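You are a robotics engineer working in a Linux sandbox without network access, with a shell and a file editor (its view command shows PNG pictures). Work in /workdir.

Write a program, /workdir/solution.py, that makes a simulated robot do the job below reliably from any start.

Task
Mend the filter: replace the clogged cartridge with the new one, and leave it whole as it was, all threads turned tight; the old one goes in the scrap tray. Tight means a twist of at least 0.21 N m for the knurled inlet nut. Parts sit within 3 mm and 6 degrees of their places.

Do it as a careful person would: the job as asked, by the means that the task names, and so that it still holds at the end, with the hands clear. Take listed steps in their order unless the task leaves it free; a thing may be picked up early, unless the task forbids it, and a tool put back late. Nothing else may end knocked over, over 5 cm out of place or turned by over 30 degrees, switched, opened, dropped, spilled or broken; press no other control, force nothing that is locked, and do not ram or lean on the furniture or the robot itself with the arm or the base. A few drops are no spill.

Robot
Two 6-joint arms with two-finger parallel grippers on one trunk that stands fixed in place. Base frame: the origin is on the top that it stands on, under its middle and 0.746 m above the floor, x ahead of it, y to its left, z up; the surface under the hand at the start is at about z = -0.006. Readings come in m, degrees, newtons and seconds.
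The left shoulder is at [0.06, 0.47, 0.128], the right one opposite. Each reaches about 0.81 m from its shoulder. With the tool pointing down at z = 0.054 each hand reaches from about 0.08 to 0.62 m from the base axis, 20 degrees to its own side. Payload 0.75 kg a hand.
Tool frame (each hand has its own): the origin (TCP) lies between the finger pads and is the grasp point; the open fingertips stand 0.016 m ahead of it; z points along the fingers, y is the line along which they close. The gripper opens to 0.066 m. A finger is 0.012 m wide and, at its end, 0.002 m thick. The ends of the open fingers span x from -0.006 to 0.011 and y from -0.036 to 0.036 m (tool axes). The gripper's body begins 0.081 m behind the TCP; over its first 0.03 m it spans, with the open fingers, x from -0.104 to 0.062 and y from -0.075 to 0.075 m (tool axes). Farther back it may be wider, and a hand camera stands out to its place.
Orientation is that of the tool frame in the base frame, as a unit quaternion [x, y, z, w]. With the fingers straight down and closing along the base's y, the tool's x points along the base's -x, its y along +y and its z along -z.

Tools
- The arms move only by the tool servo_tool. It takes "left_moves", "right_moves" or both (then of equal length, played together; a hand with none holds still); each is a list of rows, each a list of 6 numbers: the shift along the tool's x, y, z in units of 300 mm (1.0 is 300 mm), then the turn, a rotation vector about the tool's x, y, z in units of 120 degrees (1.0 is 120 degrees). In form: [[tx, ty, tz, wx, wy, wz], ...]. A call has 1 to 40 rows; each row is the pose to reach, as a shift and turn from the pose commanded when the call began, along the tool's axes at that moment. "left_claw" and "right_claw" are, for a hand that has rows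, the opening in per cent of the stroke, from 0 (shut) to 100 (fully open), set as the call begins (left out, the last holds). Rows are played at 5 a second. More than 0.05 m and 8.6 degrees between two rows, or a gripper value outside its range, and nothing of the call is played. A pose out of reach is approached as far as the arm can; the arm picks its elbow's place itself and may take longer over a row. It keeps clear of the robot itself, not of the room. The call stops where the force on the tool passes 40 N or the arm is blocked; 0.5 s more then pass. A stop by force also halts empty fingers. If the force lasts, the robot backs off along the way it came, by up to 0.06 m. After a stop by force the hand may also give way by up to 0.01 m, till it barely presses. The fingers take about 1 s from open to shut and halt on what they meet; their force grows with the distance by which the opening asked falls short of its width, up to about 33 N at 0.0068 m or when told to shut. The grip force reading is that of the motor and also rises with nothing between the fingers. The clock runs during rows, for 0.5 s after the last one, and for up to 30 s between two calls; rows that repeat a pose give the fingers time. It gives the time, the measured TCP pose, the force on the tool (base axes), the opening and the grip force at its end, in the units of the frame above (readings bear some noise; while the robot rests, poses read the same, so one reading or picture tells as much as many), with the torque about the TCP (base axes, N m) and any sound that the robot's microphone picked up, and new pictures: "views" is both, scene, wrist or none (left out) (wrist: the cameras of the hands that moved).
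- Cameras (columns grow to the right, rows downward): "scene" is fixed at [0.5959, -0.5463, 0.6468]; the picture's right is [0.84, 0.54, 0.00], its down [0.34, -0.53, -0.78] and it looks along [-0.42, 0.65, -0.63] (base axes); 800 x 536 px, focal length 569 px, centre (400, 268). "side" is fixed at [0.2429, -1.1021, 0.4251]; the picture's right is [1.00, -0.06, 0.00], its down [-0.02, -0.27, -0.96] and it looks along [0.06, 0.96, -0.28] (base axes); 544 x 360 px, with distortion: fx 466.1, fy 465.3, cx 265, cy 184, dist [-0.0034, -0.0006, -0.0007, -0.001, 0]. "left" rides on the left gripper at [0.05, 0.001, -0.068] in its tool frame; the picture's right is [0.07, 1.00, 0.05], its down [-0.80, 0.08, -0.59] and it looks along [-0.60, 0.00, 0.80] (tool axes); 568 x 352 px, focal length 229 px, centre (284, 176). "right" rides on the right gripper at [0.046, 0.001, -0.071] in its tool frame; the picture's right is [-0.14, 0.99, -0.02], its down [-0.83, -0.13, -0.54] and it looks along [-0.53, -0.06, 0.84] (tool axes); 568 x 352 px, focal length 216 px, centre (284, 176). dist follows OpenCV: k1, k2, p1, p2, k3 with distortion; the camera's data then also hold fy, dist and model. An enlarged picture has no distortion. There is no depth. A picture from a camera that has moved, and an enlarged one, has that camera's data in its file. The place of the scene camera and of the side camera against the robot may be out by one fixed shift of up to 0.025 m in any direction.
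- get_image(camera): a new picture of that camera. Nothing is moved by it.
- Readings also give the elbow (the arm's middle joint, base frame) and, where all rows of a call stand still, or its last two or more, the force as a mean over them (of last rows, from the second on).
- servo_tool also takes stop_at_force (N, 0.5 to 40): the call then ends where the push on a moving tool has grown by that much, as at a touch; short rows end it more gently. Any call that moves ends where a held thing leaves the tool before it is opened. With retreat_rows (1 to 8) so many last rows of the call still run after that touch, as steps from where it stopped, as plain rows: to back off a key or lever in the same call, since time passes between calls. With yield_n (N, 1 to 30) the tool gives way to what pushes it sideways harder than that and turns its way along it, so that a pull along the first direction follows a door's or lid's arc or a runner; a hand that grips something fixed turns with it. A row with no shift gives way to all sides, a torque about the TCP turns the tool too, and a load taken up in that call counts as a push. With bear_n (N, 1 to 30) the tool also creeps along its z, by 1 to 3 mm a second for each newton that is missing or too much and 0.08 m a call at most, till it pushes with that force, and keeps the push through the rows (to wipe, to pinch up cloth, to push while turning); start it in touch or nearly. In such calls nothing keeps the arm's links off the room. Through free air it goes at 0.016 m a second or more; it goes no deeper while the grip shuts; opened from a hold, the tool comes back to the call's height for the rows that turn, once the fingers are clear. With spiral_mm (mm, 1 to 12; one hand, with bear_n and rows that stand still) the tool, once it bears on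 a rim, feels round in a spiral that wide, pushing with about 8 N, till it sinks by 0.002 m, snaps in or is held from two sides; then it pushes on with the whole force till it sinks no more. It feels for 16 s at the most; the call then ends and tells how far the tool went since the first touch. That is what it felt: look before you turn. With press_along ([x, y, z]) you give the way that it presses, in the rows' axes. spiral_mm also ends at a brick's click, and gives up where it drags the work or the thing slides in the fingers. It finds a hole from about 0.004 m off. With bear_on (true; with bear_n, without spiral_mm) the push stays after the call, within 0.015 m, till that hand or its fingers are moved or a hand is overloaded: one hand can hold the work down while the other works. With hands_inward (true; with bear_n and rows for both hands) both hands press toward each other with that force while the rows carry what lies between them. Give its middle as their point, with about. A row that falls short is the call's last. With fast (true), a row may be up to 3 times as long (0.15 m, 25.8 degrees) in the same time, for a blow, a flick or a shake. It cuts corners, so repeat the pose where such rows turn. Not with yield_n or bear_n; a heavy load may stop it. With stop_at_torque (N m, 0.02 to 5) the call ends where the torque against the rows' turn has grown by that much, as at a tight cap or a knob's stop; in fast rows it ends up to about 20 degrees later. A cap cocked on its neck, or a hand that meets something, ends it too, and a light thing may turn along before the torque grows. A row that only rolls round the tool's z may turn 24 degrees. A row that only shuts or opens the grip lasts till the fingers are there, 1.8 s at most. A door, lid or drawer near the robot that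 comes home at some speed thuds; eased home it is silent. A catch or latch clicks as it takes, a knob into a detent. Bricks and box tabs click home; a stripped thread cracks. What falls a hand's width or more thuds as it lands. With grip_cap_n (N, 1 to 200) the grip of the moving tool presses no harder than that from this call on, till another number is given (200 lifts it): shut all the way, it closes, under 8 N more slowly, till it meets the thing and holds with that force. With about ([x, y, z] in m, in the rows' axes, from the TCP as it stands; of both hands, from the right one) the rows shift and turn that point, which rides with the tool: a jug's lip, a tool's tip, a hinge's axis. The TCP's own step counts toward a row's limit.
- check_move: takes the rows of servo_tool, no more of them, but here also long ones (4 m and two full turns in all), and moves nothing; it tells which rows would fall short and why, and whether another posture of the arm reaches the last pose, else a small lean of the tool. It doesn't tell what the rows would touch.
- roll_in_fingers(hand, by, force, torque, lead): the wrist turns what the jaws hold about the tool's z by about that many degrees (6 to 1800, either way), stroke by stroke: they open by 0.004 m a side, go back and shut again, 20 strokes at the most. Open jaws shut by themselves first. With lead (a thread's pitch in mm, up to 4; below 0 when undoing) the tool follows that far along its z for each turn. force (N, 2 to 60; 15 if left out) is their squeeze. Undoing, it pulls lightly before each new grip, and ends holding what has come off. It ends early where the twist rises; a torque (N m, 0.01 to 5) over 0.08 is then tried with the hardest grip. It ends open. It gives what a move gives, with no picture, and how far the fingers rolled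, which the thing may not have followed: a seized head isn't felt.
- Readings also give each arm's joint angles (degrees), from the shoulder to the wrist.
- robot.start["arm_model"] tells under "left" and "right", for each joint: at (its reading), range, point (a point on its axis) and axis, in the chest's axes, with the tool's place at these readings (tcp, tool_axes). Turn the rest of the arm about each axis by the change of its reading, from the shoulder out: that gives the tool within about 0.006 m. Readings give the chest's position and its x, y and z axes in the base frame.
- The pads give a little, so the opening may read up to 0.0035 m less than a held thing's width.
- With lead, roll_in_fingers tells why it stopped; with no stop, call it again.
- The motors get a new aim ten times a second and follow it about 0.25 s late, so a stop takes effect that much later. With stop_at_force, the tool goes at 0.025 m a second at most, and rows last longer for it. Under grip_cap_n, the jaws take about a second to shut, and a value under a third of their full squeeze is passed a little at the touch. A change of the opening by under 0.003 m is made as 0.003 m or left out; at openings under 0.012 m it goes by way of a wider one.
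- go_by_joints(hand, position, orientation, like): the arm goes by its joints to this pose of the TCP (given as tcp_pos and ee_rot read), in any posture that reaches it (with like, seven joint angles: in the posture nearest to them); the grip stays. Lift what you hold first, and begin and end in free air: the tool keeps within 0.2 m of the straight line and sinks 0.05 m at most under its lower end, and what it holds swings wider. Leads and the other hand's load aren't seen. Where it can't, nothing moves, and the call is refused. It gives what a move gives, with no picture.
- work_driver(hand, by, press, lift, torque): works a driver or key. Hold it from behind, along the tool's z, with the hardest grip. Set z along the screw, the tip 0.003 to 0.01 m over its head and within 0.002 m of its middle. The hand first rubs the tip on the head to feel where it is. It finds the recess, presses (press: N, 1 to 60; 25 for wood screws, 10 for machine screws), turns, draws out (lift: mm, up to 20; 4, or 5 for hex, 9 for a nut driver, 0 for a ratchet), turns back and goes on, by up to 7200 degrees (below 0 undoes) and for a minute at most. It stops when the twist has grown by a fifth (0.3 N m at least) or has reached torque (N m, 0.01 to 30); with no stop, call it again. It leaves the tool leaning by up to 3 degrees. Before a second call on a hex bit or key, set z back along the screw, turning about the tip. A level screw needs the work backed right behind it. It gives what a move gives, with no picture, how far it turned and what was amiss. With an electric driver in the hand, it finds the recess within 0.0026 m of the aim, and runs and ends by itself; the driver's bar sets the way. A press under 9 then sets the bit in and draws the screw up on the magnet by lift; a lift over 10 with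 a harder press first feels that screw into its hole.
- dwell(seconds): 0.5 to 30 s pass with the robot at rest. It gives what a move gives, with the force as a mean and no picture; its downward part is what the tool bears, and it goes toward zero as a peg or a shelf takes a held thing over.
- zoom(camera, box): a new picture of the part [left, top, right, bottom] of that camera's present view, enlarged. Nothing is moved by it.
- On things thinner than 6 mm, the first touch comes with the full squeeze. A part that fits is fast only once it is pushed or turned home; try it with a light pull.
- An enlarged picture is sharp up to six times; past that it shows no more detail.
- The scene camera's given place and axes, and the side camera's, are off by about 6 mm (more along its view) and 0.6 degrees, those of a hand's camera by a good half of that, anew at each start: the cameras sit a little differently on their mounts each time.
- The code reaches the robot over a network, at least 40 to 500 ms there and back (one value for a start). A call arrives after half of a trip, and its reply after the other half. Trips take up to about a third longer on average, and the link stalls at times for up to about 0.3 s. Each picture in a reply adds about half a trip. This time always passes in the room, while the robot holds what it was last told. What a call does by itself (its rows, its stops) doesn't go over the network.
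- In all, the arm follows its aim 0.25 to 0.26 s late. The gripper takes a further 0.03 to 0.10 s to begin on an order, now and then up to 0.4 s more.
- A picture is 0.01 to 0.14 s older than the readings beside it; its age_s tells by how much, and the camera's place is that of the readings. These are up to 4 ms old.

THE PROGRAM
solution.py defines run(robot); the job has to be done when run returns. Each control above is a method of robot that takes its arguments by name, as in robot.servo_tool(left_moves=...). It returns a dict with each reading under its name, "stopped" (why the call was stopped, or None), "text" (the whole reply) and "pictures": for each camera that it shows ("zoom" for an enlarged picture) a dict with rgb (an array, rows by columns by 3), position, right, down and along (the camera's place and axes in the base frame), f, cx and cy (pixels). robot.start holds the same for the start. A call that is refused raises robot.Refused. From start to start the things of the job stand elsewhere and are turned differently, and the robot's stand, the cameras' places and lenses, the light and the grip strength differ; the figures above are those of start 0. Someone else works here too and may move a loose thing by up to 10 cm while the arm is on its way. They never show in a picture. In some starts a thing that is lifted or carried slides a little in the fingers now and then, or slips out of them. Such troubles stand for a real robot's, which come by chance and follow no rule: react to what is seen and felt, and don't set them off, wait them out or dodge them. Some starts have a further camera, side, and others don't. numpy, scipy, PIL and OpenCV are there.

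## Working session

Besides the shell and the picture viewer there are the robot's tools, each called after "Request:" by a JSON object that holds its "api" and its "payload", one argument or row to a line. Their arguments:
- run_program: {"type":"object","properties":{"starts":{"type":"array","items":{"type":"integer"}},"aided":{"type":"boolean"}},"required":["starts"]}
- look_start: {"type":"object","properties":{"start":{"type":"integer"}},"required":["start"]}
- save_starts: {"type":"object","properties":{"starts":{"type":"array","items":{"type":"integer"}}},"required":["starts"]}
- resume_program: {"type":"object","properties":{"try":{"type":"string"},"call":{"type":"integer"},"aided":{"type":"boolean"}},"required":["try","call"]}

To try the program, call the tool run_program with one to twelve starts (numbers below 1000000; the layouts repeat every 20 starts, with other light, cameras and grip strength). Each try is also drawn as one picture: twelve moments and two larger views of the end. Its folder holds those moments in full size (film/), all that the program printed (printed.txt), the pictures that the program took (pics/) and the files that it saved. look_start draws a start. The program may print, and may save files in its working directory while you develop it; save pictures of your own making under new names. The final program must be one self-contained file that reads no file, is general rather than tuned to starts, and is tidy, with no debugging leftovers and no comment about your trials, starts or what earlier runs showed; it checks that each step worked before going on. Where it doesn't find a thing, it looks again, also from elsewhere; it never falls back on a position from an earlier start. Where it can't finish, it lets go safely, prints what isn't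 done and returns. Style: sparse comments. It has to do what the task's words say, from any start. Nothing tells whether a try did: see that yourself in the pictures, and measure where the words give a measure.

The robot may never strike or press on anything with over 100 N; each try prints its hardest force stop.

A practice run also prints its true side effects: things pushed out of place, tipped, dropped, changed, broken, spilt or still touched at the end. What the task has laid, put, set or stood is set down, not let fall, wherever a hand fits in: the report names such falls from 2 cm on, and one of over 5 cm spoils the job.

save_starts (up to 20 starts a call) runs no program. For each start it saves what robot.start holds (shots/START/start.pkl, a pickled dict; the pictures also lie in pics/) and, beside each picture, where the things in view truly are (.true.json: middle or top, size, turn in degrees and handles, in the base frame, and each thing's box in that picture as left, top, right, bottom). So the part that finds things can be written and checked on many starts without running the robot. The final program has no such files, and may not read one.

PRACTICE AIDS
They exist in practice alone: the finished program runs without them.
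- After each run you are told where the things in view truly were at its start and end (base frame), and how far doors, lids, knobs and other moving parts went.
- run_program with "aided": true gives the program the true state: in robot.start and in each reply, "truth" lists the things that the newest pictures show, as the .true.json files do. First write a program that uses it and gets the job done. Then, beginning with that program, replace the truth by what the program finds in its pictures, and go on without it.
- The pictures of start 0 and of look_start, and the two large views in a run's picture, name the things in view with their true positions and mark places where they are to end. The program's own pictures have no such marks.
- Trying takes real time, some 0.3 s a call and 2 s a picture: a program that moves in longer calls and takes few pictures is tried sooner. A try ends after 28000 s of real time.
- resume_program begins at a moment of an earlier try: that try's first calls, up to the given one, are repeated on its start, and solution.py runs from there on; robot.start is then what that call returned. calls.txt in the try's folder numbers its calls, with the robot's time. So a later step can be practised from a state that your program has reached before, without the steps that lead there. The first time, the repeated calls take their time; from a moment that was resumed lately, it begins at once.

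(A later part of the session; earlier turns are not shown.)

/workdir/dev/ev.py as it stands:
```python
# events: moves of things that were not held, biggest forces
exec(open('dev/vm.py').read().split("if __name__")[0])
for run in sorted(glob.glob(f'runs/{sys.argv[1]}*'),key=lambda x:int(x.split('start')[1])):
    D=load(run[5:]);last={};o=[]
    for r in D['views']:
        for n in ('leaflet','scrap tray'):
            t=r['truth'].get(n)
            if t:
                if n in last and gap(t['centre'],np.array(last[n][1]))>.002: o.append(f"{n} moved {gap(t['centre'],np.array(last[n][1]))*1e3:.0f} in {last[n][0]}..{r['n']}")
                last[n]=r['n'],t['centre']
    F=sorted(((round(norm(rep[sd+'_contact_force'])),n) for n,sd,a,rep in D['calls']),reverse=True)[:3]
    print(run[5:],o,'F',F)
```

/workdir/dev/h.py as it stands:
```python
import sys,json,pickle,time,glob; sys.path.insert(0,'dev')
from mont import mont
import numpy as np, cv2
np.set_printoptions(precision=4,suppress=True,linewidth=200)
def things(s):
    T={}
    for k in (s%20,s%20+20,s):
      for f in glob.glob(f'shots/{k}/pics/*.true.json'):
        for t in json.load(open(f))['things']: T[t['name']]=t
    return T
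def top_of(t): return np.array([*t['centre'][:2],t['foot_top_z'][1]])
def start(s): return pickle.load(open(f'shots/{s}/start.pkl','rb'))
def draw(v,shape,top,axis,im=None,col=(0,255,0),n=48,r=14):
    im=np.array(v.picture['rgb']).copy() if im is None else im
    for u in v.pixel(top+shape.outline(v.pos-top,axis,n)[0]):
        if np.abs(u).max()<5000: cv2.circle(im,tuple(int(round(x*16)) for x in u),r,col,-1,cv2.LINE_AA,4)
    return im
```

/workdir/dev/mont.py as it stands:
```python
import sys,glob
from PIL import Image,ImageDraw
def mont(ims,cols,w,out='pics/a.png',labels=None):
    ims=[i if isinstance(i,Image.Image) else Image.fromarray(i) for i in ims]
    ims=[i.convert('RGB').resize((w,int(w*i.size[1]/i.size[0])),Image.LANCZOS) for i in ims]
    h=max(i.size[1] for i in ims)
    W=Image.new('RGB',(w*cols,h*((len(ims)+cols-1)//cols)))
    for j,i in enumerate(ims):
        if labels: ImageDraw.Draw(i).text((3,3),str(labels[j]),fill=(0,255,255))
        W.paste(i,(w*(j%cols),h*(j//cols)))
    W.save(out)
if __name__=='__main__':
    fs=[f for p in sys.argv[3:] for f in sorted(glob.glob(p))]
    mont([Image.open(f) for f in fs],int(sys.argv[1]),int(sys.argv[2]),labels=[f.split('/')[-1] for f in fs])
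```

```bash
cd /workdir && ls runs | tail -15; ls dev; cat dev/drop.py; head -150 runs/017_start1/log.txt | cut -c1-200
```

```text
015_start9
016_start12
016_start2
017_start1
017_start13
017_start14
017_start15
017_start16
017_start18
017_start19
017_start2
017_start5
017_start6
017_start8
017_start9
bm.py
drop.py
dyn.py
dyn2.py
e0.py
ed.py
ev.py
fit1.py
g1.py
g2.py
gr.py
h.py
k1.py
lag.py
lay.py
lib0.py
lib1.py
logm.py
mont.py
sfm.py
t1.py
t2.py
tr.py
vis1.py
vm.py
wh.py
x1.py
x10.py
x2.py
x3.py
x4.py
x5.py
x6.py
x7.py
x8.py
x9.py
xc.py
_rng = np.random.default_rng(); _follow = Arm.follow; _drops = {}
def _dropping(arm, path, free=True, **o):
    p = arm.held
    if p and free and len(path) > 6 and _drops.get(p, 0) < 2 and sum(_drops.values()) < 6 and _rng.random() < .55:
        k = int(len(path) * _rng.uniform(.05, .75)) + 1; _drops[p] = _drops.get(p, 0) + 1
        _follow(arm, path[:k], free, **o); arm.held = None; p.lost = True
        _follow(arm, path[k:k + 4], False, claw=STROKE)
        raise Retry(f'DROP {p}')
    return _follow(arm, path, free, **o)
Arm.follow = _dropping
[  4    12] locate scene r28 score 0.55 [276.1 127.5 136.5] d [ 4.1 -4.5 -6.8] tilt [ 5.3 -3.3]
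[  4    12]  CALIBRATE left filter [269.8 131.4 145.7]
[  7    21]   locate left r28 score 0.63 [256.8 130.4 141.1] d [-13.   -1.   -4.6] tilt [-2.1 -0.4]
[  9    25]   locate left r28 score 0.62 [261.5 127.8 142.5] d [ 2.8 -2.7  1.2] tilt [-2.2  0.5]
[ 11    29]   locate left r28 score 0.66 [257.4 122.5 136.6] d [-1.7  2.1 -5.9] tilt [-1.3  3.9]
[ 13    32]   locate left r28 score 0.48 [242.6 132.6 144.3] d [-2.   0.2  1.7] tilt [ 1.8 -0.1]
[ 15    37]   locate left r28 score 0.41 [245.3 129.9 139. ] d [ 2.6 -4.1 -3.6] tilt [0.1 0.5]
[ 17    41]   locate left r28 score 0.62 [246.  133.5 140.5] d [ 0.7 -0.9 -2.9] tilt [ 0.8 -1.4]
[ 19    44]   locate left r28 score 0.55 [245.3 135.2 143.1] d [ 0.3  0.7 -0.1] tilt [-0.7 -1.1]
[ 21    47]   locate left r28 score 0.69 [243.5 134.3 141. ] d [-0.6 -0.6 -1.6] tilt [0.1 0.1]
[ 21    47]   solve 8 [243.6 134.8 142.7] k 0.9798 [ 0.  -0.1  0.3 -2.4  1.4 -2.5] [-0.   3.   2.4] res [0.1 0.2 0.2 0.1 0.2 0.1 0.2 0.2]
[ 23    51]   locate left r28 score 0.62 [242.4 134.1 139.7] d [-1.2 -0.8 -3. ] tilt [-1.  -1.4]
[ 23    51]   solve 9 [243.5 135.2 143.2] k 0.9815 [-0.  -0.2  0.3 -2.4  1.5 -2.6] [0.4 3.  2.2] res [0.1 0.2 0.1 0.1 0.2 0.1 0.2 0.1 0.1]
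[ 23    51]  solve 9 [243.5 134.5 113.1] k 0.9917 [ 0.  -0.1  0.4 -2.5  1.2 -2.7] [0.2 3.1 2. ] res [0.1 0.  0.  0.1 0.  0.1 0.1 0.  0.1]
[ 26    60]  settle [-0.3  0.4  3.8] rot [0.2 0.1 0.2] calls 2
[ 32    67]  feel True left [-0.5 -0.  12.8] F [0.8, -2.8, 10.3]
[ 32    67]  solve 9 [243.5 134.5 112.9] k 0.9890 [ 0.   0.   0.4 -2.5  1.3 -2.6] [0.2 3.1 2.3] res [0.1 0.  0.  0.  0.  0.1 0.1 0.  0.1]
[ 33    69] FILTER foot [243.7 134.5  -8. ] k 0.9890 nut slack 3.4 [('filter shell', [0.254, 0.14, 0.075], [0.035, 0.115]), ('knurled inlet nut', [0.254, 0.14, 0.131], [0.118, 0.144])]
[ 50   108]  locate scene r27 score 0.47 [280.9 124.4 128.2] d [ 37.2 -10.1 -13.9] tilt [0. 0.]
[ 53   108]  locate side r27 score 0.57 [262.7 135.8 164.1] d [19.   1.3 22. ] tilt [0. 0.]
[ 54   108]  tray_in left None None
[ 54   108]  tray_in left [262.  -22.2  -4.5] None
[ 54   108]  SEARCH new cartridge
[ 56   108]   locate scene r21 score 0.80 [ 93.7 -30.6   8.9] d [ 1.7 -2.6 -5.9] tilt [-0.7  0.6]
[ 56   108]    colour new rg 0.13 rb 0.15 lum 0.42
[ 56   108]   is_part True 0.80 half 0.70 axis [-0.  0.  1.]
[ 57   108]   locate scene r21 score 0.26 [304.3  97.4  33.2] d [-13.7   7.4  18.4] tilt [-5.9  4.1]
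[ 57   108]   is_part False 0.26 half 0.08 axis [-0.1  0.1  1. ]
[ 57   108]   CONFIRM new cartridge [ 91.3 -27.2  15.1] [-11.5  10.5 999.9]
[ 59   122]    locate left r21 score 0.82 [ 87.6 -29.2  12.5] d [-3.7 -2.  -2.5] tilt [2.9 0.9]
[ 59   122]     colour new rg 0.07 rb 0.06 lum 0.41
[ 59   122]    is_part True 0.82 half 0.78 axis [0. 0. 1.]
[ 62   129]   locate side r21 score 0.85 [ 89.  -33.4  25.3] d [-1.  -1.4 10.5] tilt [-0.1 -0.2]
[ 62   129]    colour new rg 0.10 rb 0.11 lum 0.43
[ 62   129]   is_part True 0.85 half 0.83 axis [-0. -0.  1.]
[ 63   129]   locate side r21 score 0.37 [266.  153.5  63.3] d [-16.  -16.5  48.6] tilt [-0.5 -2.4]
[ 63   129]   is_part False 0.37 half 0.27 axis [-0. -0.  1.]
[ 64   129]   locate side r21 score 0.27 [239.3 128.2  49.2] d [-4.7 -9.8 34.5] tilt [-2.2 -0.6]
[ 64   129]   is_part False 0.27 half 0.08 axis [-0. -0.  1.]
[ 65   129]   locate side r21 score 0.22 [-16.    4.8  -4. ] d [ -0.    4.8 -18.8] tilt [ 0.3 -0.3]
[ 65   129]   is_part False 0.22 half 0.10 axis [ 0. -0.  1.]
[ 65   129]   CONFIRM new cartridge [ 90.2 -32.   14.8] [  -2.4   -3.8 1000. ]
[ 67   140]    locate left r21 score 0.81 [ 87.8 -28.6  13.8] d [-2.4  3.4 -1. ] tilt [1.6 0.8]
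[ 67   140]     colour new rg 0.07 rb 0.06 lum 0.41
[ 67   140]    is_part True 0.81 half 0.75 axis [0. 0. 1.]
[ 70   149]   locate left r21 score 0.40 [251.3 180.7  13. ] d [-0.7 -1.3 -1.7] tilt [5.3 3.8]
[ 70   149]   is_part False 0.40 half 0.26 axis [0.1 0.1 1. ]
[ 71   149]   locate left r21 score 0.51 [595.9 416.5  28.8] d [-16.1 -15.5  17.5] tilt [ 32.  -45.1]
[ 71   149]   locate left r21 score 0.49 [632.1 447.3   7.7] d [ 4.1  3.3 -5.6] tilt [ 39.6 -41.1]
[ 71   149]   locate left r21 score 0.49 [623.2 469.7  15.1] d [13.2 11.7  1.8] tilt [-39.8  41. ]
[ 71   149]   locate left r21 score 0.51 [600.  450.6  22.3] d [-2.   0.6  1.4] tilt [-32.3  45. ]
[ 71   149]   locate left r21 score 0.24 [628.4 453.1   4.3] d [12.4 13.1 -7. ] tilt [ 38.1 -37.3]
[ 71   149]   is_part False 0.51 half 0.11 axis [ 0.6 -0.8 -0.3]
[ 72   149]   locate left r21 score 0.51 [-256.9  399.    -0.1] d [-28.9  21.  -21. ] tilt [18.8 50.4]
[ 72   149]   locate left r21 score 0.52 [-265.5  380.5  -10.9] d [-33.5  22.5 -22.2] tilt [-19.1 -50.5]
[ 72   149]   locate left r21 score 0.51 [-262.5  377.7   -6.6] d [-40.5  19.7 -17.9] tilt [-18.7 -50.4]
[ 72   149]   locate left r21 score 0.48 [-237.9  388.5    8.3] d [-25.9  12.5 -12.6] tilt [19.5 50.4]
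[ 72   149]   locate left r21 score 0.27 [-242.2  367.    28.9] d [ 9.8 -7.   6.1] tilt [-3.3 36.5]
[ 72   149]   is_part False 0.52 half 0.13 axis [-0.3 -0.9 -0.3]
[ 73   149]   locate left r21 score 0.36 [252.2 179.7  16.8] d [ 0.2  1.7 -6.1] tilt [ 12.  -25.8]
[ 73   149]   locate left r21 score 0.36 [251.1 180.9   8.2] d [ -0.9   0.9 -14.7] tilt [ 22.4 -12.7]
[ 73   149]   locate left r21 score 0.42 [252.1 186.5  -3.5] d [  0.1   8.5 -26.3] tilt [ -2.1 -30.7]
[ 73   149]   locate left r21 score 0.38 [251.8 179.8  12.7] d [ -0.2  -0.2 -10.1] tilt [24.6 -4.7]
[ 73   149]   locate left r21 score 0.35 [248.  180.   16.2] d [-2.   0.  -6.6] tilt [-35.9  -6.6]
[ 73   149]    colour clogged rg 0.34 rb 0.89 lum -0.58
[ 73   149]   is_part False 0.42 half 0.31 axis [-0.  -0.5  0.8]
[ 74   149]   locate left r21 score 0.49 [412.1 103.5  17.2] d [ 2.1  1.5 -3.7] tilt [51.1  4.5]
[ 74   149]   locate left r21 score 0.48 [390.3 101.8   9.9] d [ 0.3 -0.2 -1.4] tilt [-51.1  -4.3]
[ 74   149]   locate left r21 score 0.50 [389.7  84.5  18.2] d [-4.3  4.5  7. ] tilt [-50.1  -9.2]
[ 74   149]   locate left r21 score 0.56 [439.7  84.6  14.9] d [ 25.7 -19.4  -6. ] tilt [49.  -9.4]
[ 74   149]   locate left r21 score 0.53 [409.5 102.6  23.8] d [-0.5  0.6  3. ] tilt [50.1  8.9]
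[ 74   149]    colour clogged rg 0.32 rb 0.59 lum -0.57
[ 74   149]   is_part False 0.56 half 0.26 axis [ 0.9 -0.2  0.5]
[ 75   149]   locate left r21 score 0.51 [546.6 397.2   3.2] d [  6.6   5.2 -10.1] tilt [ 39.3 -41.4]
[ 75   149]   locate left r21 score 0.50 [538.1 419.8   9.6] d [ 0.1 -2.2 -3.6] tilt [-39.3  41.4]
[ 75   149]   locate left r21 score 0.48 [559.6 377.7  14.7] d [-0.4 -2.3  1.4] tilt [ 39.3 -41.4]
[ 75   149]   locate left r21 score 0.39 [522.7 372.5  12.2] d [-17.3 -13.5  -1.1] tilt [ 37.1 -43.5]
[ 75   149]   locate left r21 score 0.41 [509.7 392.3   7.2] d [-18.3 -13.7  -6.1] tilt [-37.2  43.5]
[ 75   149]   is_part False 0.51 half 0.03 axis [ 0.7 -0.7 -0.1]
[ 76   149]   locate left r21 score 0.52 [445.6 206.6   3.1] d [ 25.6 -15.4  -8.2] tilt [ 13.5 -52.4]
[ 76   149]   locate left r21 score 0.50 [436.4 205.5  -0.6] d [ 16.4   7.5 -11.9] tilt [ 13.5 -52.4]
[ 76   149]   locate left r21 score 0.52 [405.9 208.9  36.8] d [-10.1  -9.1  15.9] tilt [-13.3  52.4]
[ 79   184]   locate left r21 score 0.43 [274.5 166.5   4.3] d [  0.5  -5.5 -10.4] tilt [6.5 2.3]
[ 79   184]    colour clogged rg 0.39 rb 0.95 lum -0.66
[ 79   184]   is_part False 0.43 half 0.33 axis [0.1 0.  1. ]
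[ 80   184]   locate left r21 score 0.22 [ 41.1 386.5   3.5] d [ -8.9  10.5 -11.3] tilt [0.4 2.8]
[ 81   184]   locate left r21 score 0.26 [225.5   9.3  11.8] d [-0.5 -0.7 -3. ] tilt [-2.3  5.8]
[ 81   184]   is_part False 0.26 half 0.01 axis [-0.   0.1  1. ]
[ 82   184]   locate left r21 score 0.57 [317.7 373.   25.1] d [-2.3 -7.  11.9] tilt [ 52.3 -23.3]
[ 82   184]   locate left r21 score 0.56 [293.4 376.4  12.7] d [ 1.4  2.4 -0.6] tilt [-52.2  23.3]
[ 82   184]   locate left r21 score 0.56 [293.9 376.9  15.2] d [ -6.1 -17.1   2. ] tilt [-52.2  23.3]
[ 82   184]   locate left r21 score 0.52 [320.4 378.9  26.1] d [-23.6   0.9  12.9] tilt [ 52.2 -23.5]
[ 82   184]   locate left r21 score 0.54 [302.2 393.4  27.4] d [ -7.8 -16.6  14.2] tilt [-51.9  24.2]
[ 82   184]    colour carbon rg 0.11 rb 0.24 lum -0.28
[ 82   184]   is_part False 0.57 half 0.23 axis [ 0.9 -0.4 -0.1]
[ 83   184]   locate left r21 score 0.44 [273.  168.8  -3.1] d [  5.    2.8 -25.9] tilt [-38.1  -2.9]
[ 83   184]   locate left r21 score 0.33 [266.6 166.6  16.2] d [ 0.6  0.6 -6.6] tilt [-32.7  -9. ]
[ 83   184]   locate left r21 score 0.40 [270.9 167.5   5.2] d [  2.9   1.5 -17.6] tilt [-38.    7.4]
[ 83   184]   locate left r21 score 0.38 [271.7 171.6  -4. ] d [  3.7   5.6 -26.8] tilt [-22.8  16.8]
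[ 83   184]   locate left r21 score 0.43 [263.1 157.7  30.1] d [-4.9 -8.3  7.3] tilt [-10.8 -23. ]
[ 83   184]    colour clogged rg 0.33 rb 1.08 lum -0.49
[ 83   184]   is_part False 0.44 half 0.25 axis [-0.7 -0.1  0.7]
[ 84   184]   locate left r21 score 0.58 [314.2 366.9  12.2] d [ 8.2 18.9 -1. ] tilt [ 52.2 -23.3]
[ 84   184]   locate left r21 score 0.55 [290.6 371.    5.5] d [-11.4  29.   -7.7] tilt [-52.2  23.4]
[ 84   184]   locate left r21 score 0.55 [310.4 361.1  -8.6] d [  8.4  25.1 -21.9] tilt [ 52.1 -23.7]
[ 84   184]   locate left r21 score 0.16 [292.7 343.7  20.6] d [ -5.3 -10.3   9.4] tilt [52.9 -1.6]
[ 84   184]    colour carbon rg 0.11 rb 0.25 lum -0.15
[ 84   184]   is_part False 0.58 half 0.28 axis [ 0.9 -0.4 -0.1]
[ 85   184]   locate left r21 score 0.59 [320.8 377.5  40.4] d [-17.2 -44.5  27.1] tilt [ 52.2 -23.4]
[ 85   184]   locate left r21 score 0.58 [301.6 389.3  49.1] d [-14.4 -42.7  35.9] tilt [-52.2  23.3]
[ 85   184]   locate left r21 score 0.51 [325.6 388.9  33.5] d [-12.4 -31.1  20.3] tilt [ 51.8 -24.3]
[ 85   184]    colour carbon rg 0.10 rb 0.22 lum -0.25
[ 85   184]   is_part False 0.59 half 0.24 axis [ 0.9 -0.4 -0.1]
[ 86   184]   locate left r21 score 0.44 [411.1  92.3  10.2] d [ 1.1 -1.7 -1. ] tilt [-34.3  40.7]
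[ 86   184]   locate left r21 score 0.53 [405.6 102.2  27.4] d [-4.4  0.2  6.5] tilt [48.8  7.9]
[ 86   184]   locate left r21 score 0.53 [387.5  99.2  13.6] d [-0.5 -0.8  2.3] tilt [-48.7  -8.2]
[ 86   184]   locate left r21 score 0.38 [417.6 105.3  14.2] d [-0.4  1.3  2.9] tilt [-46.6  12.3]
[ 86   184]   locate left r21 score 0.40 [409.4  91.9  15. ] d [ 5.4  1.9 -5.9] tilt [ 32.6 -42.4]
[ 87   184]   locate left r21 score 0.47 [348.  441.1  12. ] d [-4.  -6.9 -1.3] tilt [-52.   23.9]
[ 87   184]   locate left r21 score 0.49 [380.6 457.4  11.6] d [ 0.6  1.4 -1.6] tilt [ 52.  -23.9]
[ 87   184]   locate left r21 score 0.45 [333.7 463.8   9. ] d [ 1.7  3.8 -4.3] tilt [-51.9  24.1]
[ 87   184]   is_part False 0.49 half 0.02 axis [ 0.9 -0.4 -0.1]
[ 90   215]   locate left r21 score 0.42 [280.1 135.5   9.6] d [-3.9  1.5 -5.2] tilt [0.9 0.1]
[ 90   215]    colour clogged rg 0.43 rb 1.09 lum -0.54
[ 90   215]   is_part False 0.42 half 0.33 axis [0. 0. 1.]
[ 91   215]   locate left r21 score 0.54 [648.7 400.4  14.5] d [4.7 4.4 1.3] tilt [ 30.3 -48.6]
[ 91   215]   locate left r21 score 0.57 [670.4 440.6   7.5] d [28.4 18.6 -5.7] tilt [-30.3  48.6]
[ 91   215]   locate left r21 score 0.54 [637.4 420.2  13.3] d [17.4 12.2 -0. ] tilt [-30.3  48.6]
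[ 91   215]   locate left r21 score 0.46 [681.3 422.7   7.8] d [ 21.3  10.7 -13.1] tilt [ 35.6 -43.5]
[ 91   215]   locate left r21 score 0.51 [678.5 449.1   0.7] d [ 40.5  29.1 -10.6] tilt [-36.1  42.8]
[ 91   215]    colour clogged rg 0.31 rb 0.57 lum 0.96
[ 91   215]   is_part False 0.57 half 0.25 axis [-0.5  0.8 -0. ]
[ 92   215]   locate left r21 score 0.44 [ 364.5 -363.7    4.8] d [  8.5 -17.7 -16. ] tilt [52.9  3.4]
[ 92   215]   locate left r21 score 0.44 [ 343.4 -364.2   -3.7] d [  7.4 -18.2 -14.9] tilt [-53.   -3.4]
[ 92   215]   locate left r21 score 0.21 [ 340.9 -350.2   22.7] d [ 6.9 13.8 -0.1] tilt [ 29.  -18.1]
[ 92   215]   locate left r21 score 0.14 [ 359.3 -352.9   23.7] d [1.3 1.1 0.9] tilt [ 17.3 -28.3]
[ 92   215]   locate left r21 score 0.14 [ 366.5 -351.    16.5] d [  4.5 -19.   -6.3] tilt [ 16.  -27.5]
[ 92   215]    colour carbon rg 0.08 rb 0.09 lum -1.01
[ 92   215]   is_part False 0.44 half 0.37 axis [0.9 0.1 0.4]
[ 93   215]   locate left r21 score 0.52 [ 364.2 -343.2    1.2] d [ 10.2 -45.2 -19.7] tilt [54.4  5.3]
[ 93   215]   locate left r21 score 0.50 [ 343.7 -348.6   -7.8] d [  9.7 -48.6 -19.1] tilt [-54.3  -5.5]
[ 93   215]   locate left r21 score 0.31 [ 356.1 -299.2   21.2] d [ 8.1  8.8 -1.6] tilt [ 36.9 -14.3]
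[ 93   215]   locate left r21 score 0.29 [ 356.1 -302.    19. ] d [  2.1 -12.   -3.8] tilt [ 35.5 -15.9]
[ 93   215]   locate left r21 score 0.27 [ 351.9 -317.    19. ] d [ 3.9 -7.  -3.8] tilt [37.4 -5.9]
[ 93   215]   is_part False 0.52 half 0.15 axis [0.9 0.1 0.3]
[ 94   215]   locate left r21 score 0.51 [648.1 399.9  11.2] d [36.1 23.9 -2.1] tilt [ 30.3 -48.6]
[ 95   215]   locate left r21 score 0.43 [ 530.3 -322.5   -4.3] d [ 20.3 -22.5 -25.2] tilt [50.1 24. ]
[ 95   215]   locate left r21 score 0.48 [ 537.5 -336.3    3.7] d [ 23.5 -34.3  -9.5] tilt [46.6 33.2]
[ 95   215]   locate left r21 score 0.51 [ 528.1 -361.6   -6.5] d [ 32.1 -45.6 -19.7] tilt [-46.7 -33. ]
[ 95   215]   locate left r21 score 0.47 [ 498.1 -280.8   11.5] d [ 0.1 -2.8 -1.8] tilt [46.9 32.7]
```

```bash
cd /workdir && python3 dev/ev.py 017; cat dev/vm.py dev/bm.py dev/ed.py
```

```text
017_start1 ['leaflet moved 38 in 300..302', 'leaflet moved 13 in 318..320'] F [(14, 31), (13, 329), (13, 319)]
017_start2 [] F [(22, 137), (22, 131), (21, 124)]
017_start5 [] F [(23, 257), (23, 141), (23, 120)]
017_start6 [] F [(24, 279), (22, 356), (22, 276)]
017_start8 [] F [(23, 124), (23, 111), (22, 142)]
017_start9 [] F [(23, 151), (23, 126), (23, 106)]
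017_start13 ['scrap tray moved 4 in 277..286'] F [(25, 322), (23, 399), (23, 136)]
017_start14 [] F [(23, 226), (23, 116), (22, 109)]
017_start15 ['leaflet moved 5 in 1118..1120'] F [(19, 160), (18, 334), (18, 142)]
017_start16 [] F [(21, 115), (20, 336), (18, 266)]
017_start18 [] F [(26, 593), (24, 507), (24, 425)]
017_start19 [] F [(24, 113), (23, 150), (23, 98)]
# montage of debug views: run cols width call-numbers
exec(open('dev/h.py').read());exec(open('clean.py').read())
def load(run): return pickle.load(open(glob.glob(f'runs/{run}')[0]+'/dbg.pkl','rb'))
def view(r):
    v=View(dict(r['pic'],rgb=cv2.imdecode(r['png'],1)));v.pos,v.axes=r['pos'],r['axes'];return v
def shown(r):
    v=view(r);im=v.picture['rgb']
    if r['fits']:
        so,ri,f,v.pos,v.axes=r['fits'][-1];s=Shape([(1,0,1)],[]);s.solids=so;s.rings=ri;s.radius=so[:,0].max();s.height=so[:,2].max();im=draw(v,s,f[1],f[2])
    return im
if __name__=='__main__' and len(sys.argv)>4:
    V=[r for r in load(sys.argv[1])['views'] if r['n'] in eval(sys.argv[4])]
    mont([shown(r) for r in V],int(sys.argv[2]),int(sys.argv[3]),labels=[r['n'] for r in V])
exec(open('dev/vm.py').read().split("if __name__")[0])
ims=[]
def dt(m): return cv2.distanceTransform(np.uint8(m),cv2.DIST_L2,5)*STEP
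P=lambda p:tuple(int(x) for x in (np.array(p[:2])-TABLE[0,0,:2])/STEP*2)
runs=sorted(glob.glob(f'runs/{sys.argv[1]}_*'),key=lambda x:int(x.split('start')[1]))
for r in runs:
    s=int(r.split('start')[1]);D=load(r[5:]);b,inside=D['bare'];b=dt(b);T=things(s)
    im=np.dstack([np.clip(b/.08,0,1)*255]*3);im[inside<-.025]=im[inside<-.025]*.6+[100,0,0];im[inside>.12]*=[.6,1,.6]
    im=cv2.resize(im.astype(np.uint8),None,fx=2,fy=2)
    for n,t in T.items():
        if 'centre' in t:
            cv2.polylines(im,[np.int32([P(p) for p in cv2.boxPoints((tuple(t['centre'][:2]),tuple(t['size'][:2]),t['yaw']))])],True,(0,200,255),2)
    import re
    for m in re.findall(r'spot \[(.*?)\]',open(r+'/log.txt').read()): cv2.circle(im,P(np.array(m.split(),float)/1e3),10,(255,0,255),2)
    ims.append(im)
mont(ims,4,320,labels=[r[5:] for r in runs])
class Ed:
    def __init__(s,f): s.f='/workdir/src/'+f;s.t=open(s.f).read()
    def __enter__(s): return s
    def __exit__(s,e,*a):
        if not e: open(s.f,'w').write(s.t)
    def r(s,a,b):
        assert s.t.count(a)==1,(s.t.count(a),a);s.t=s.t.replace(a,b)
    def fn(s,name,new):
        import re
        m=list(re.finditer(rf'^( *)def {name}\(',s.t,re.M));assert len(m)==1,(name,len(m));m=m[0]
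        n=re.compile(rf'^ {{0,{len(m[1])}}}\S',re.M).search(s.t,s.t.index('\n',m.end()))
        end=n.start() if n else len(s.t);old=s.t[m.start():end];tail=old[len(old.rstrip('\n')):]
        s.t=s.t[:m.start()]+(new.strip('\n')+tail if new else '')+s.t[end:]
```

```bash
cd /workdir && grep -n '>>' runs/017_start14/log.txt | head -30; grep -n '>>' runs/017_start18/log.txt | head -30; grep -n '>>' runs/017_start15/log.txt | head -30
```

```text
66:[126   226] >> the nut slipped out of the fingers
97:[153   268] >> the fingers found no room beside the nut
106:[165   281] >> the fingers found no room beside the nut
115:[177   294] >> the fingers found no room beside the nut
124:[189   307] >> the fingers found no room beside the nut
133:[202   321] >> the fingers found no room beside the nut
142:[215   335] >> the fingers found no room beside the nut
151:[228   349] >> the fingers found no room beside the nut
160:[240   362] >> the fingers found no room beside the nut
169:[254   376] >> the fingers found no room beside the nut
178:[267   390] >> the fingers found no room beside the nut
187:[279   403] >> the fingers found no room beside the nut
196:[292   417] >> the fingers found no room beside the nut
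205:[304   429] >> the fingers found no room beside the nut
214:[317   443] >> the fingers found no room beside the nut
230:[346   477] >> Stopped: the nut could not be put aside. Not done: open the filter, put the clogged cartridge in the scrap tray, fit the new cartridge, close the filter, tighten the nut.
82:[159   300] >> something is in the way of the shell
234:[401   674] >> the nut slipped out of the fingers
262:[427   719] >> the fingers found no room beside the nut
270:[438   732] >> the fingers found no room beside the nut
278:[450   746] >> the fingers found no room beside the nut
286:[463   762] >> the fingers found no room beside the nut
294:[474   776] >> the fingers found no room beside the nut
302:[486   791] >> the fingers found no room beside the nut
310:[498   805] >> the fingers found no room beside the nut
318:[509   819] >> the fingers found no room beside the nut
326:[520   832] >> the fingers found no room beside the nut
334:[531   845] >> the fingers found no room beside the nut
342:[543   860] >> the fingers found no room beside the nut
350:[555   874] >> the fingers found no room beside the nut
359:[569   893] >> the nut slipped out of the fingers
387:[595   938] >> the fingers found no room beside the nut
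395:[606   950] >> the fingers found no room beside the nut
396:[606   950] >> Stopped: the nut could not be put on the filter. Not done: tighten the nut.
225:[391   688] >> the nut sits askew in the fingers
230:[392   693] >> the nut slipped out of the fingers
287:[412   742] >> the nut is not where it was
343:[433   799] >> the nut is not where it was
924:[638  1637] >> the nut is not where it was
981:[659  1692] >> the nut is not where it was
1038:[680  1749] >> the nut is not where it was
1095:[701  1804] >> the nut is not where it was
1659:[895  2595] >> the nut is not where it was
2599:[1239  3860] >> the nut is not where it was
2667:[1269  3952] >> the nut is not where it was
2730:[1295  4032] >> the nut is not where it was
2793:[1321  4113] >> the nut is not where it was
3578:[1622  5224] >> the nut is not where it was
3641:[1648  5305] >> the nut is not where it was
3709:[1678  5396] >> the nut is not where it was
3710:[1678  5396] >> Stopped: the nut could not be put on the filter. Not done: tighten the nut.
```

```bash
cd /workdir && sed -n 58,108p runs/017_start14/log.txt | cut -c1-200; echo; sed -n 74,84p runs/017_start18/log.txt | cut -c1-200; sed -n 228,272p runs/017_start18/log.txt | cut -c1-200;  sed -n 350,360p runs/017_start18/log.txt | cut -c1-200
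```

```text
[ 98   175]   roll -180 False [ -0.9  -0.2 143. ] q -89.3 F [1.2, -4.5, -0.2] Tz -0.02 w 0.03 32.9
[103   185]   roll -179 False [ -0.6   0.  146.1] q -89.7 F [-1.0, 2.8, 0.0] Tz -0.05 w 0.03 32.8
[108   194]   roll -179 False [ -0.4   0.1 144.7] q -89.4 F [-0.9, 1.1, 7.2] Tz -0.03 w 0.03 33.0
[115   206]   roll -180 False [ -0.9  -0.1 146.2] q -89.7 F [-1.7, 0.9, 6.9] Tz 0.0 w 0.03 32.9
[122   218]   roll -179 False [ -0.4   0.1 147.1] q -89.5 F [-0.3, -1.1, -0.9] Tz -0.05 w 0.03 33.2
[125   221]  grip nut 0.63 [-0.3 -0.3 -6.3] [ 0.1 -0. ] w 0.03 top-foot [  0.1   0.4 167.4] TRUE err [-0.3  0.8  0.2] tilt 1
[125   221]  SET_DOWN left [240.  232.   25.2]
[126   226]     ! ['stopped in row 17 (left hand): the held thing left the tool; the commanded pose is now the measured one']
[126   226] >> the nut slipped out of the fingers
[126   226] STEP nut aside
[126   226]  RECOVER nut
[128   230]   SEARCH nut
[131   237]    locate scene r15 score 0.64 [217.3 262.3  25.2] d [-0.7  0.3  0. ] tilt [ 0.7 -1.2]
[131   237]    is_part True 0.64 half 0.46 axis [ 0. -0.  1.]
[132   237]    locate scene r15 score 0.24 [ 198.2 -111.9   37.9] d [-7.8 -3.9 12.7] tilt [5.1 0.7]
[132   237]    is_part False 0.24 half 0.06 axis [0.1 0.  1. ]
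[133   237]    locate scene r15 score 0.39 [411.8 -88.   -2.1] d [ 21.8  12.  -27.3] tilt [-2.4 -5.1]
[134   237]    locate scene r15 score 0.23 [607.7 108.9 -44.6] d [ 67.7  28.9 -69.8] tilt [-4.1  3.8]
[134   237]    is_part False 0.23 half 0.05 axis [-0.1  0.1  1. ]
[135   237]    locate scene r15 score 0.16 [268.1 129.9  48.8] d [-19.9 -14.1  23.7] tilt [-1.1  2.6]
[135   237]    is_part False 0.16 half 0.06 axis [-0.  0.  1.]
[136   237]    locate scene r15 score 0.21 [ 383.  -429.9    8.6] d [ 11.    2.1 -16.6] tilt [ 0.7 -0. ]
[136   237]    is_part False 0.21 half 0.14 axis [ 0. -0.  1.]
[136   237]    CONFIRM nut [217.1 262.1  25.5] [ 11.7 -20.1 999.7]
[138   246]     locate left r15 score 0.72 [220.  255.6  20.7] d [ 2.9 -6.5 -4.8] tilt [-0.3 -0.7]
[138   246]     is_part True 0.72 half 0.61 axis [-0. -0.  1.]
[140   251]     locate left r15 score 0.69 [219.4 259.3  22.3] d [-0.5  3.6  1.6] tilt [0.3 0. ]
[140   251]     is_part True 0.69 half 0.57 axis [0. 0. 1.]
[140   251]  spot [240.  232.   25.2] bare 63.15039 inland 0.164
[140   251]  plan left [219.4 259.2  15.8] q [-52.7 -79.8 125.2  -0.4  44.8  -2.4] lean 0
[142   255]   locate left r15 score 0.73 [217.5 258.3  24. ] d [-2.  -0.9  1.7] tilt [-1.3  1.1]
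[142   255]   is_part True 0.81 half 0.77 axis [ 0.2 -0.1 -1. ]
[142   255]  sight nut True [224.9 253.2 -17.9] TRUE err [  6.9  -3.8 -41.9] tilt 0
[142   255]  plan left [220.6 255.9   0.2] q [-51.4 -74.6 122.8  -3.2  45.8 -18.9] lean 5
[144   257]   locate left r15 score 0.85 [224.3 255.  -16.7] d [-0.6  1.8  1.3] tilt [12.8 -7.5]
[144   257]   is_part True 0.85 half 0.82 axis [ 0.2 -0.1 -1. ]
[144   257]  sight nut True [224.5 254.9 -17.3] TRUE err [  6.5  -2.1 -41.3] tilt 0
[146   260]  settle [0.3 0.7 2.9] rot [0.1 0.4 0.2] calls 2
[152   267]  feel True left [ 0.6 -0.5 15.3] F [0.1, 1.2, 5.5]
[153   268] >> the fingers found no room beside the nut
[153   268] STEP nut aside
[153   268]  spot [240.  232.   25.2] bare 63.15039 inland 0.164
[153   268]  plan left [220.3 257.4   0.9] q [-49.2 -68.9 116.   -6.   57.3 -15.3] lean 15
[155   270]   locate left r15 score 0.89 [223.2 255.9 -15.3] d [-1.3  1.   2. ] tilt [13.1 -6.6]
[155   270]   is_part True 0.89 half 0.88 axis [ 0.2 -0.1 -1. ]
[155   270]  sight nut True [223.4 255.9 -16.3] TRUE err [  5.4  -1.1 -40.3] tilt 0
[157   272]  settle [ 0.4 -0.1  3.6] rot [0.  0.1 0. ] calls 2
[164   280]  feel True left [ 0.7 -0.1 13.8] F [1.2, -0.9, 10.1]
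[165   281] >> the fingers found no room beside the nut
[165   281] STEP nut aside
[165   281]  spot [240.  232.   25.2] bare 63.15039 inland 0.164

[140   267]   is_part True 0.71 half 0.68 axis [0. 0. 1.]
[140   267]  sight shell True [269.7 112.2 123.6] TRUE err [5.7 7.2 1.6] tilt 0
[143   271]  settle [-0.7 -0.4  1.5] rot [ 0.  -0.1 -0.1] calls 3
[149   281]  feel False left [ 1.6 -2.8  1.5] F [-1.1, 0.5, 1.0]
[153   289]  grip shell 0.62 [  2.1   0.5 -19.3] [-0.1 -0. ] w 0.0532 top-foot [ -0.1   0.  231.9] TRUE err [6.8 8.5 1.8] tilt 0
[153   289]  SET_DOWN left [148.  180.   82.2]
[155   294]   grip shell 0.24 [  2.1   0.5 -19.3] [-0.1 -0. ] w 0.0522 top-foot [-124.7   68.6  102. ] TRUE err [ 5.3  4.  21.9] tilt 0
[158   299]   feel True left [-1.7 -2.3 32.7] F [-1.1, 1.3, 11.3]
[159   300] >> something is in the way of the shell
[159   300] STEP shell aside
[159   300]  spot [132.   84.   82.2] bare 59.15039 inland 0.278
[386   652]  sight nut True [263.7 252.1  25.7] TRUE err [ 3.7  6.1 -0.3] tilt 0
[388   655]  settle [0.1 0.3 4. ] rot [ 0.4 -0.1 -0. ] calls 2
[396   666]  feel False left [ 1.9 -0.5  0.9] F [0.2, 0.2, 2.4]
[400   670]  grip nut 0.60 [ 1.1  0.8 -6.8] [-0.  0.] w 0.0302 top-foot [ -5.  137.8  44.9] TRUE err [3.9 6.2 0.8] tilt 0
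[400   670]  THREAD_ON left
[401   674]     ! ['stopped in row 5 (left hand): the held thing left the tool; the commanded pose is now the measured one']
[401   674] >> the nut slipped out of the fingers
[401   674] STEP nut filter
[401   674]  RECOVER nut
[403   678]   SEARCH nut
[406   684]    locate scene r16 score 0.60 [270.4 270.8  23.1] d [-1.6  4.8 -3.9] tilt [-0.3  0.2]
[406   684]    locate scene r16 score 0.60 [270.4 270.7  23.1] d [-11.6  18.7  -3.9] tilt [-0.3  0.2]
[406   684]    is_part True 0.60 half 0.35 axis [-0.  0.  1.]
[407   684]    locate scene r16 score 0.37 [ 286.6 -121.    56.3] d [ 16.6 -15.   29.3] tilt [-1.8  4.6]
[407   684]    is_part False 0.37 half 0.12 axis [-0.   0.1  1. ]
[408   684]    locate scene r16 score 0.19 [189.5 237.3   8.9] d [ -8.5  17.3 -18.1] tilt [-4.5  6.6]
[408   684]    is_part False 0.19 half 0.05 axis [-0.1  0.1  1. ]
[409   684]    locate scene r16 score 0.24 [ 336.3 -133.5   34.3] d [ 4.3 -3.5  7.3] tilt [-2.4  2.7]
[409   684]    is_part False 0.24 half -0.01 axis [-0.  0.  1.]
[409   684]    CONFIRM nut [272.7 266.5  27.1] [  -4.4    4.4 1000. ]
[411   694]     locate left r16 score 0.74 [268.  264.4  22.7] d [-4.7 -2.1 -4.4] tilt [ 0.7 -0. ]
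[411   694]     is_part True 0.74 half 0.64 axis [ 0. -0.  1.]
[413   699]     locate left r16 score 0.70 [267.3 266.7  24.8] d [-0.7  2.4  2. ] tilt [0.5 0.9]
[413   699]     is_part True 0.70 half 0.57 axis [0. 0. 1.]
[413   699]  plan left [267.3 266.6  18.3] q [-43.8 -76.3 119.9  -1.3  46.1  -2.9] lean 1
[415   703]   locate left r16 score 0.73 [266.7 265.6  25. ] d [-0.6 -1.1  0.3] tilt [-1.5  2.5]
[415   703]   is_part True 0.76 half 0.67 axis [ 0.2 -0.2 -1. ]
[415   703]  sight nut True [273.5 258.7 -17.7] TRUE err [ 10.5  -0.3 -43.7] tilt 0
[415   703]  plan left [269.8 262.7   1.1] q [-45.4 -71.  117.1   1.5  47.4   3.4] lean 4
[417   706]   locate left r16 score 0.80 [271.6 259.6 -16.2] d [-2.   1.   1.4] tilt [  9.  -10.2]
[417   706]   is_part True 0.80 half 0.73 axis [ 0.2 -0.2 -1. ]
[417   706]  sight nut True [271.8 259.4 -16.9] TRUE err [  8.8   0.4 -42.9] tilt 0
[420   710]  settle [-0.   0.4  3. ] rot [ 0.2 -0.3  0.4] calls 3
[426   718]  feel True left [-0.1  1.9 15. ] F [-4.0, 2.5, 2.1]
[427   719] >> the fingers found no room beside the nut
[427   719] STEP nut filter
[427   719]  plan left [268.7 262.9   2.1] q [-45.4 -69.8 115.4   1.1  50.6   3.8] lean 6
[429   720]   locate left r16 score 0.81 [271.  260.4 -16.4] d [-0.8  0.9  0.6] tilt [ 7.9 -8.8]
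[429   720]   is_part True 0.81 half 0.73 axis [ 0.1 -0.2 -1. ]
[429   720]  sight nut True [271.  260.3 -16.7] TRUE err [  8.    1.3 -42.7] tilt 0
[431   724]  settle [ 0.2 -0.3  3.5] rot [ 0.  -0.  -0.1] calls 2
[437   731]  feel True left [ 0.1  0.3 14.4] F [1.4, 0.2, 9.3]
[438   732] >> the fingers found no room beside the nut
[438   732] STEP nut filter
[438   732]  plan left [268.3 263.3   2.5] q [-45.4 -68.9 114.1   1.3  52.8   3.6] lean 8
[555   874] >> the fingers found no room beside the nut
[555   874] STEP nut filter
[555   874]  plan left [267.3 264.6   4. ] q [-43.8 -61.5 105.   -1.5  67.5  -2.9] lean 21
[557   876]   locate left r16 score 0.83 [269.4 263.1 -14.9] d [-0.3  0.5  0.5] tilt [ 6.1 -5.3]
[557   876]   is_part True 0.83 half 0.79 axis [ 0.1 -0.1 -1. ]
[557   876]  sight nut True [269.4 263.1 -15.1] TRUE err [  6.4   4.1 -41.1] tilt 0
[559   879]  settle [-0.6  0.5  3. ] rot [ 0.2  0.4 -0. ] calls 2
[566   888]  feel True left [ 0.2 -1.7 11.9] F [0.8, -0.7, 9.3]
[569   893]    ! ['stopped in row 5 (left hand): the held thing left the tool; the commanded pose is now the measured one']
[569   893] >> the nut slipped out of the fingers
[569   893] STEP nut filter
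```

```bash
cd /workdir && sed -n 208,290p runs/017_start15/log.txt | cut -c1-180 | grep -v 'locate s'
```

```text
[368   653]   feel True left [-0.5  0.7 20.7] F [0.3, -0.1, 0.5]
[371   657]   feel True left [-0.3 -0.1 13. ] F [-4.0, 6.9, 0.7]
[372   657]   grip shell 0.51 [ -5.6   0.2 -20.8] [-7.9 -0. ] w 0.0526 top-foot [  0.   -0.9 125. ] TRUE err [4.3 6.1 4.8] tilt 0
[375   661]   locate left r28 score 0.67 [344.4  17.9 126. ] d [ 0.1  0.8 -0.8] tilt [0.1 0.3]
[375   661]   is_part True 0.67 half 0.64 axis [0. 0. 1.]
[375   661]  sight shell True [344.3  18.1 126.4] TRUE err [4.3 7.1 4.4] tilt 0
[375   661] STEP nut filter
[375   661]  plan left [277.3 139.8  20.8] q [-56.7 -60.5  95.9  -0.   54.7 -36.7] lean 0
[377   666]   locate left r16 score 0.79 [277.3 139.6  26.8] d [ 0.  -0.2 -0.6] tilt [-0.2  0.2]
[377   666]   is_part True 0.79 half 0.70 axis [-0.  0.  1.]
[377   666]  sight nut True [277.2 139.6  27. ] TRUE err [2.2 4.6 2. ] tilt 0
[379   669]  settle [-0.5 -0.5  3.7] rot [-0.3  0.   0.1] calls 2
[384   676]  feel False left [ 0.8 -0.8  0.2] F [0.7, -0.9, 1.5]
[387   680]  grip nut 0.68 [ 0.5 -0.1 -7.4] [ 0.3 -0. ] w 0.0301 top-foot [-66.5 122.   45.2] TRUE err [2.8 4.1 3. ] tilt 0
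[387   680]  THREAD_ON left
[389   686]   grip nut 0.66 [ 0.   0.1 -5.1] [ 5.4 -0. ] w 0.03 top-foot [ -0.1   2.3 165.2] TRUE err [4.2 8.3 3. ] tilt 1
[391   688]   grip nut 0.68 [ 0.5 -0.2 -5.3] [ 5.4 -0. ] w 0.03 top-foot [ -0.6   0.  177.5] TRUE err [5.7 9.1 1.3] tilt 5
[391   688] >> the nut sits askew in the fingers
[391   688] STEP nut filter
[391   688]  spot [276.  140.   28.1] bare 60.73799 inland 0.259
[391   688]  SET_DOWN left [276.  140.   28.1]
[392   693]     ! ['heard: thud', 'stopped in row 16 (left hand): the held thing left the tool; the commanded pose is now the measured one']
[392   693] >> the nut slipped out of the fingers
[392   693] STEP nut filter
[392   693]  RECOVER nut
[394   698]   SEARCH nut
[397   704]    is_part False 0.34 half 0.16 axis [ 0.1 -0.   1. ]
[398   704]    is_part False 0.30 half 0.15 axis [-0.   0.1  1. ]
[399   704]    is_part False 0.18 half 0.06 axis [0. 0. 1.]
[400   704]    is_part False 0.28 half 0.20 axis [-0.  -0.1  1. ]
[401   704]    is_part False 0.36 half 0.17 axis [ 0.4 -0.8 -0.4]
[402   704]    is_part True 0.51 half 0.32 axis [ 0.9 -0.4 -0.1]
[403   704]    is_part False 0.22 half 0.09 axis [-0.5  0.3  0.8]
[404   704]    is_part False 0.39 half 0.17 axis [0.8 0.7 0. ]
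[405   704]    is_part False 0.38 half 0.16 axis [ 0.4 -0.3  0.9]
[406   704]    is_part False 0.33 half 0.02 axis [-0.5 -0.9 -0. ]
[406   704]    CONFIRM nut [266.7 159.5  16.9] [ 910.8 -407.4  -66.5]
[408   729]     locate left r16 score 0.53 [267.  153.4  20.7] d [ 0.3 -6.2  3.8] tilt [ 51.9 -24.3]
[408   729]     is_part True 0.53 half 0.40 axis [ 0.9 -0.4 -0. ]
[410   733]     locate left r16 score 0.52 [266.6 151.3  21.8] d [-0.4 -2.1  1.1] tilt [ 52.2 -23.5]
[410   733]     is_part True 0.52 half 0.38 axis [ 0.9 -0.4 -0. ]
[410   733]  plan left [248.5 159.4  27.8] q [-49.9 -43.9  76.  -16.2  94.8 158.4] lean 40
[412   742]   locate left r16 score 0.28 [254.4 158.1  16.5] d [-12.2   6.8  -5.3] tilt [ 51.6 -24.7]
[412   742]   is_part False 0.38 half 0.09 axis [-0.9  0.4  0.1]
[412   742]  sight nut False [266.6 151.3  21.8] TRUE err [ 11.6  -2.7 -15.2] tilt 90
[412   742] >> the nut is not where it was
[412   742] STEP nut filter
[412   742]  RECOVER nut
[414   747]   SEARCH nut
```

```bash
cd /workdir && python3 dev/vm.py 017_start15 3 480 '(402,408,410,412,429,431,433)' && cp pics/a.png pics/b.png && python3 dev/vm.py 017_start14 2 480 '(138,140,142,144)' && cp pics/a.png pics/c.png && python3 dev/vm.py 017_start18 2 480 '(153,155,160,161,162,163)'; sed -n 84,95p runs/017_start18/log.txt | cut -c1-200; cat dev/h.py
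```

```text
[159   300]  spot [132.   84.   82.2] bare 59.15039 inland 0.278
[159   300]  SET_DOWN left [132.   84.   82.2]
[161   303]   grip shell 0.59 [3.4 0.5 1.4] [-0.1 -0. ] w 0.0522 top-foot [-138.9  -28.7   82.1] TRUE err [6.1 4.7 1. ] tilt 1
[164   307]   feel True left [-0.5 -1.7 12.4] F [0.0, 0.6, 12.3]
[166   310]  spot [132.   84.   82.2] bare 59.15039 inland 0.278
[166   310]  plan left [131.5  82.   62.6] q [-79.5 -65.3  93.9  -0.1  60.5   0.6] lean 1
[168   312]   locate left r28 score 0.65 [131.7  82.6  82.8] d [0.2 0.3 0.2] tilt [0.1 0.5]
[168   312]   is_part True 0.65 half 0.59 axis [0. 0. 1.]
[168   312]  sight shell True [131.6  82.4  82.6] TRUE err [6.6 4.4 1.6] tilt 0
[172   317]  settle [-0.4 -0.2  1.9] rot [-0.2 -0.  -0.1] calls 4
[178   327]  feel False left [-0.1 -1.   1. ] F [-0.5, -0.2, 2.3]
[181   330]  grip shell 0.58 [  0.9   0.2 -20. ] [-1.  0.] w 0.0524 top-foot [-136.9  -29.2  103.7] TRUE err [6.  5.2 2.6] tilt 0
import sys,json,pickle,time,glob; sys.path.insert(0,'dev')
from mont import mont
import numpy as np, cv2
np.set_printoptions(precision=4,suppress=True,linewidth=200)
def things(s):
    T={}
    for k in (s%20,s%20+20,s):
      for f in glob.glob(f'shots/{k}/pics/*.true.json'):
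        for t in json.load(open(f))['things']: T[t['name']]=t
    return T
def top_of(t): return np.array([*t['centre'][:2],t['foot_top_z'][1]])
def start(s): return pickle.load(open(f'shots/{s}/start.pkl','rb'))
def draw(v,shape,top,axis,im=None,col=(0,255,0),n=48,r=14):
    im=np.array(v.picture['rgb']).copy() if im is None else im
    for u in v.pixel(top+shape.outline(v.pos-top,axis,n)[0]):
        if np.abs(u).max()<5000: cv2.circle(im,tuple(int(round(x*16)) for x in u),r,col,-1,cv2.LINE_AA,4)
    return im
```

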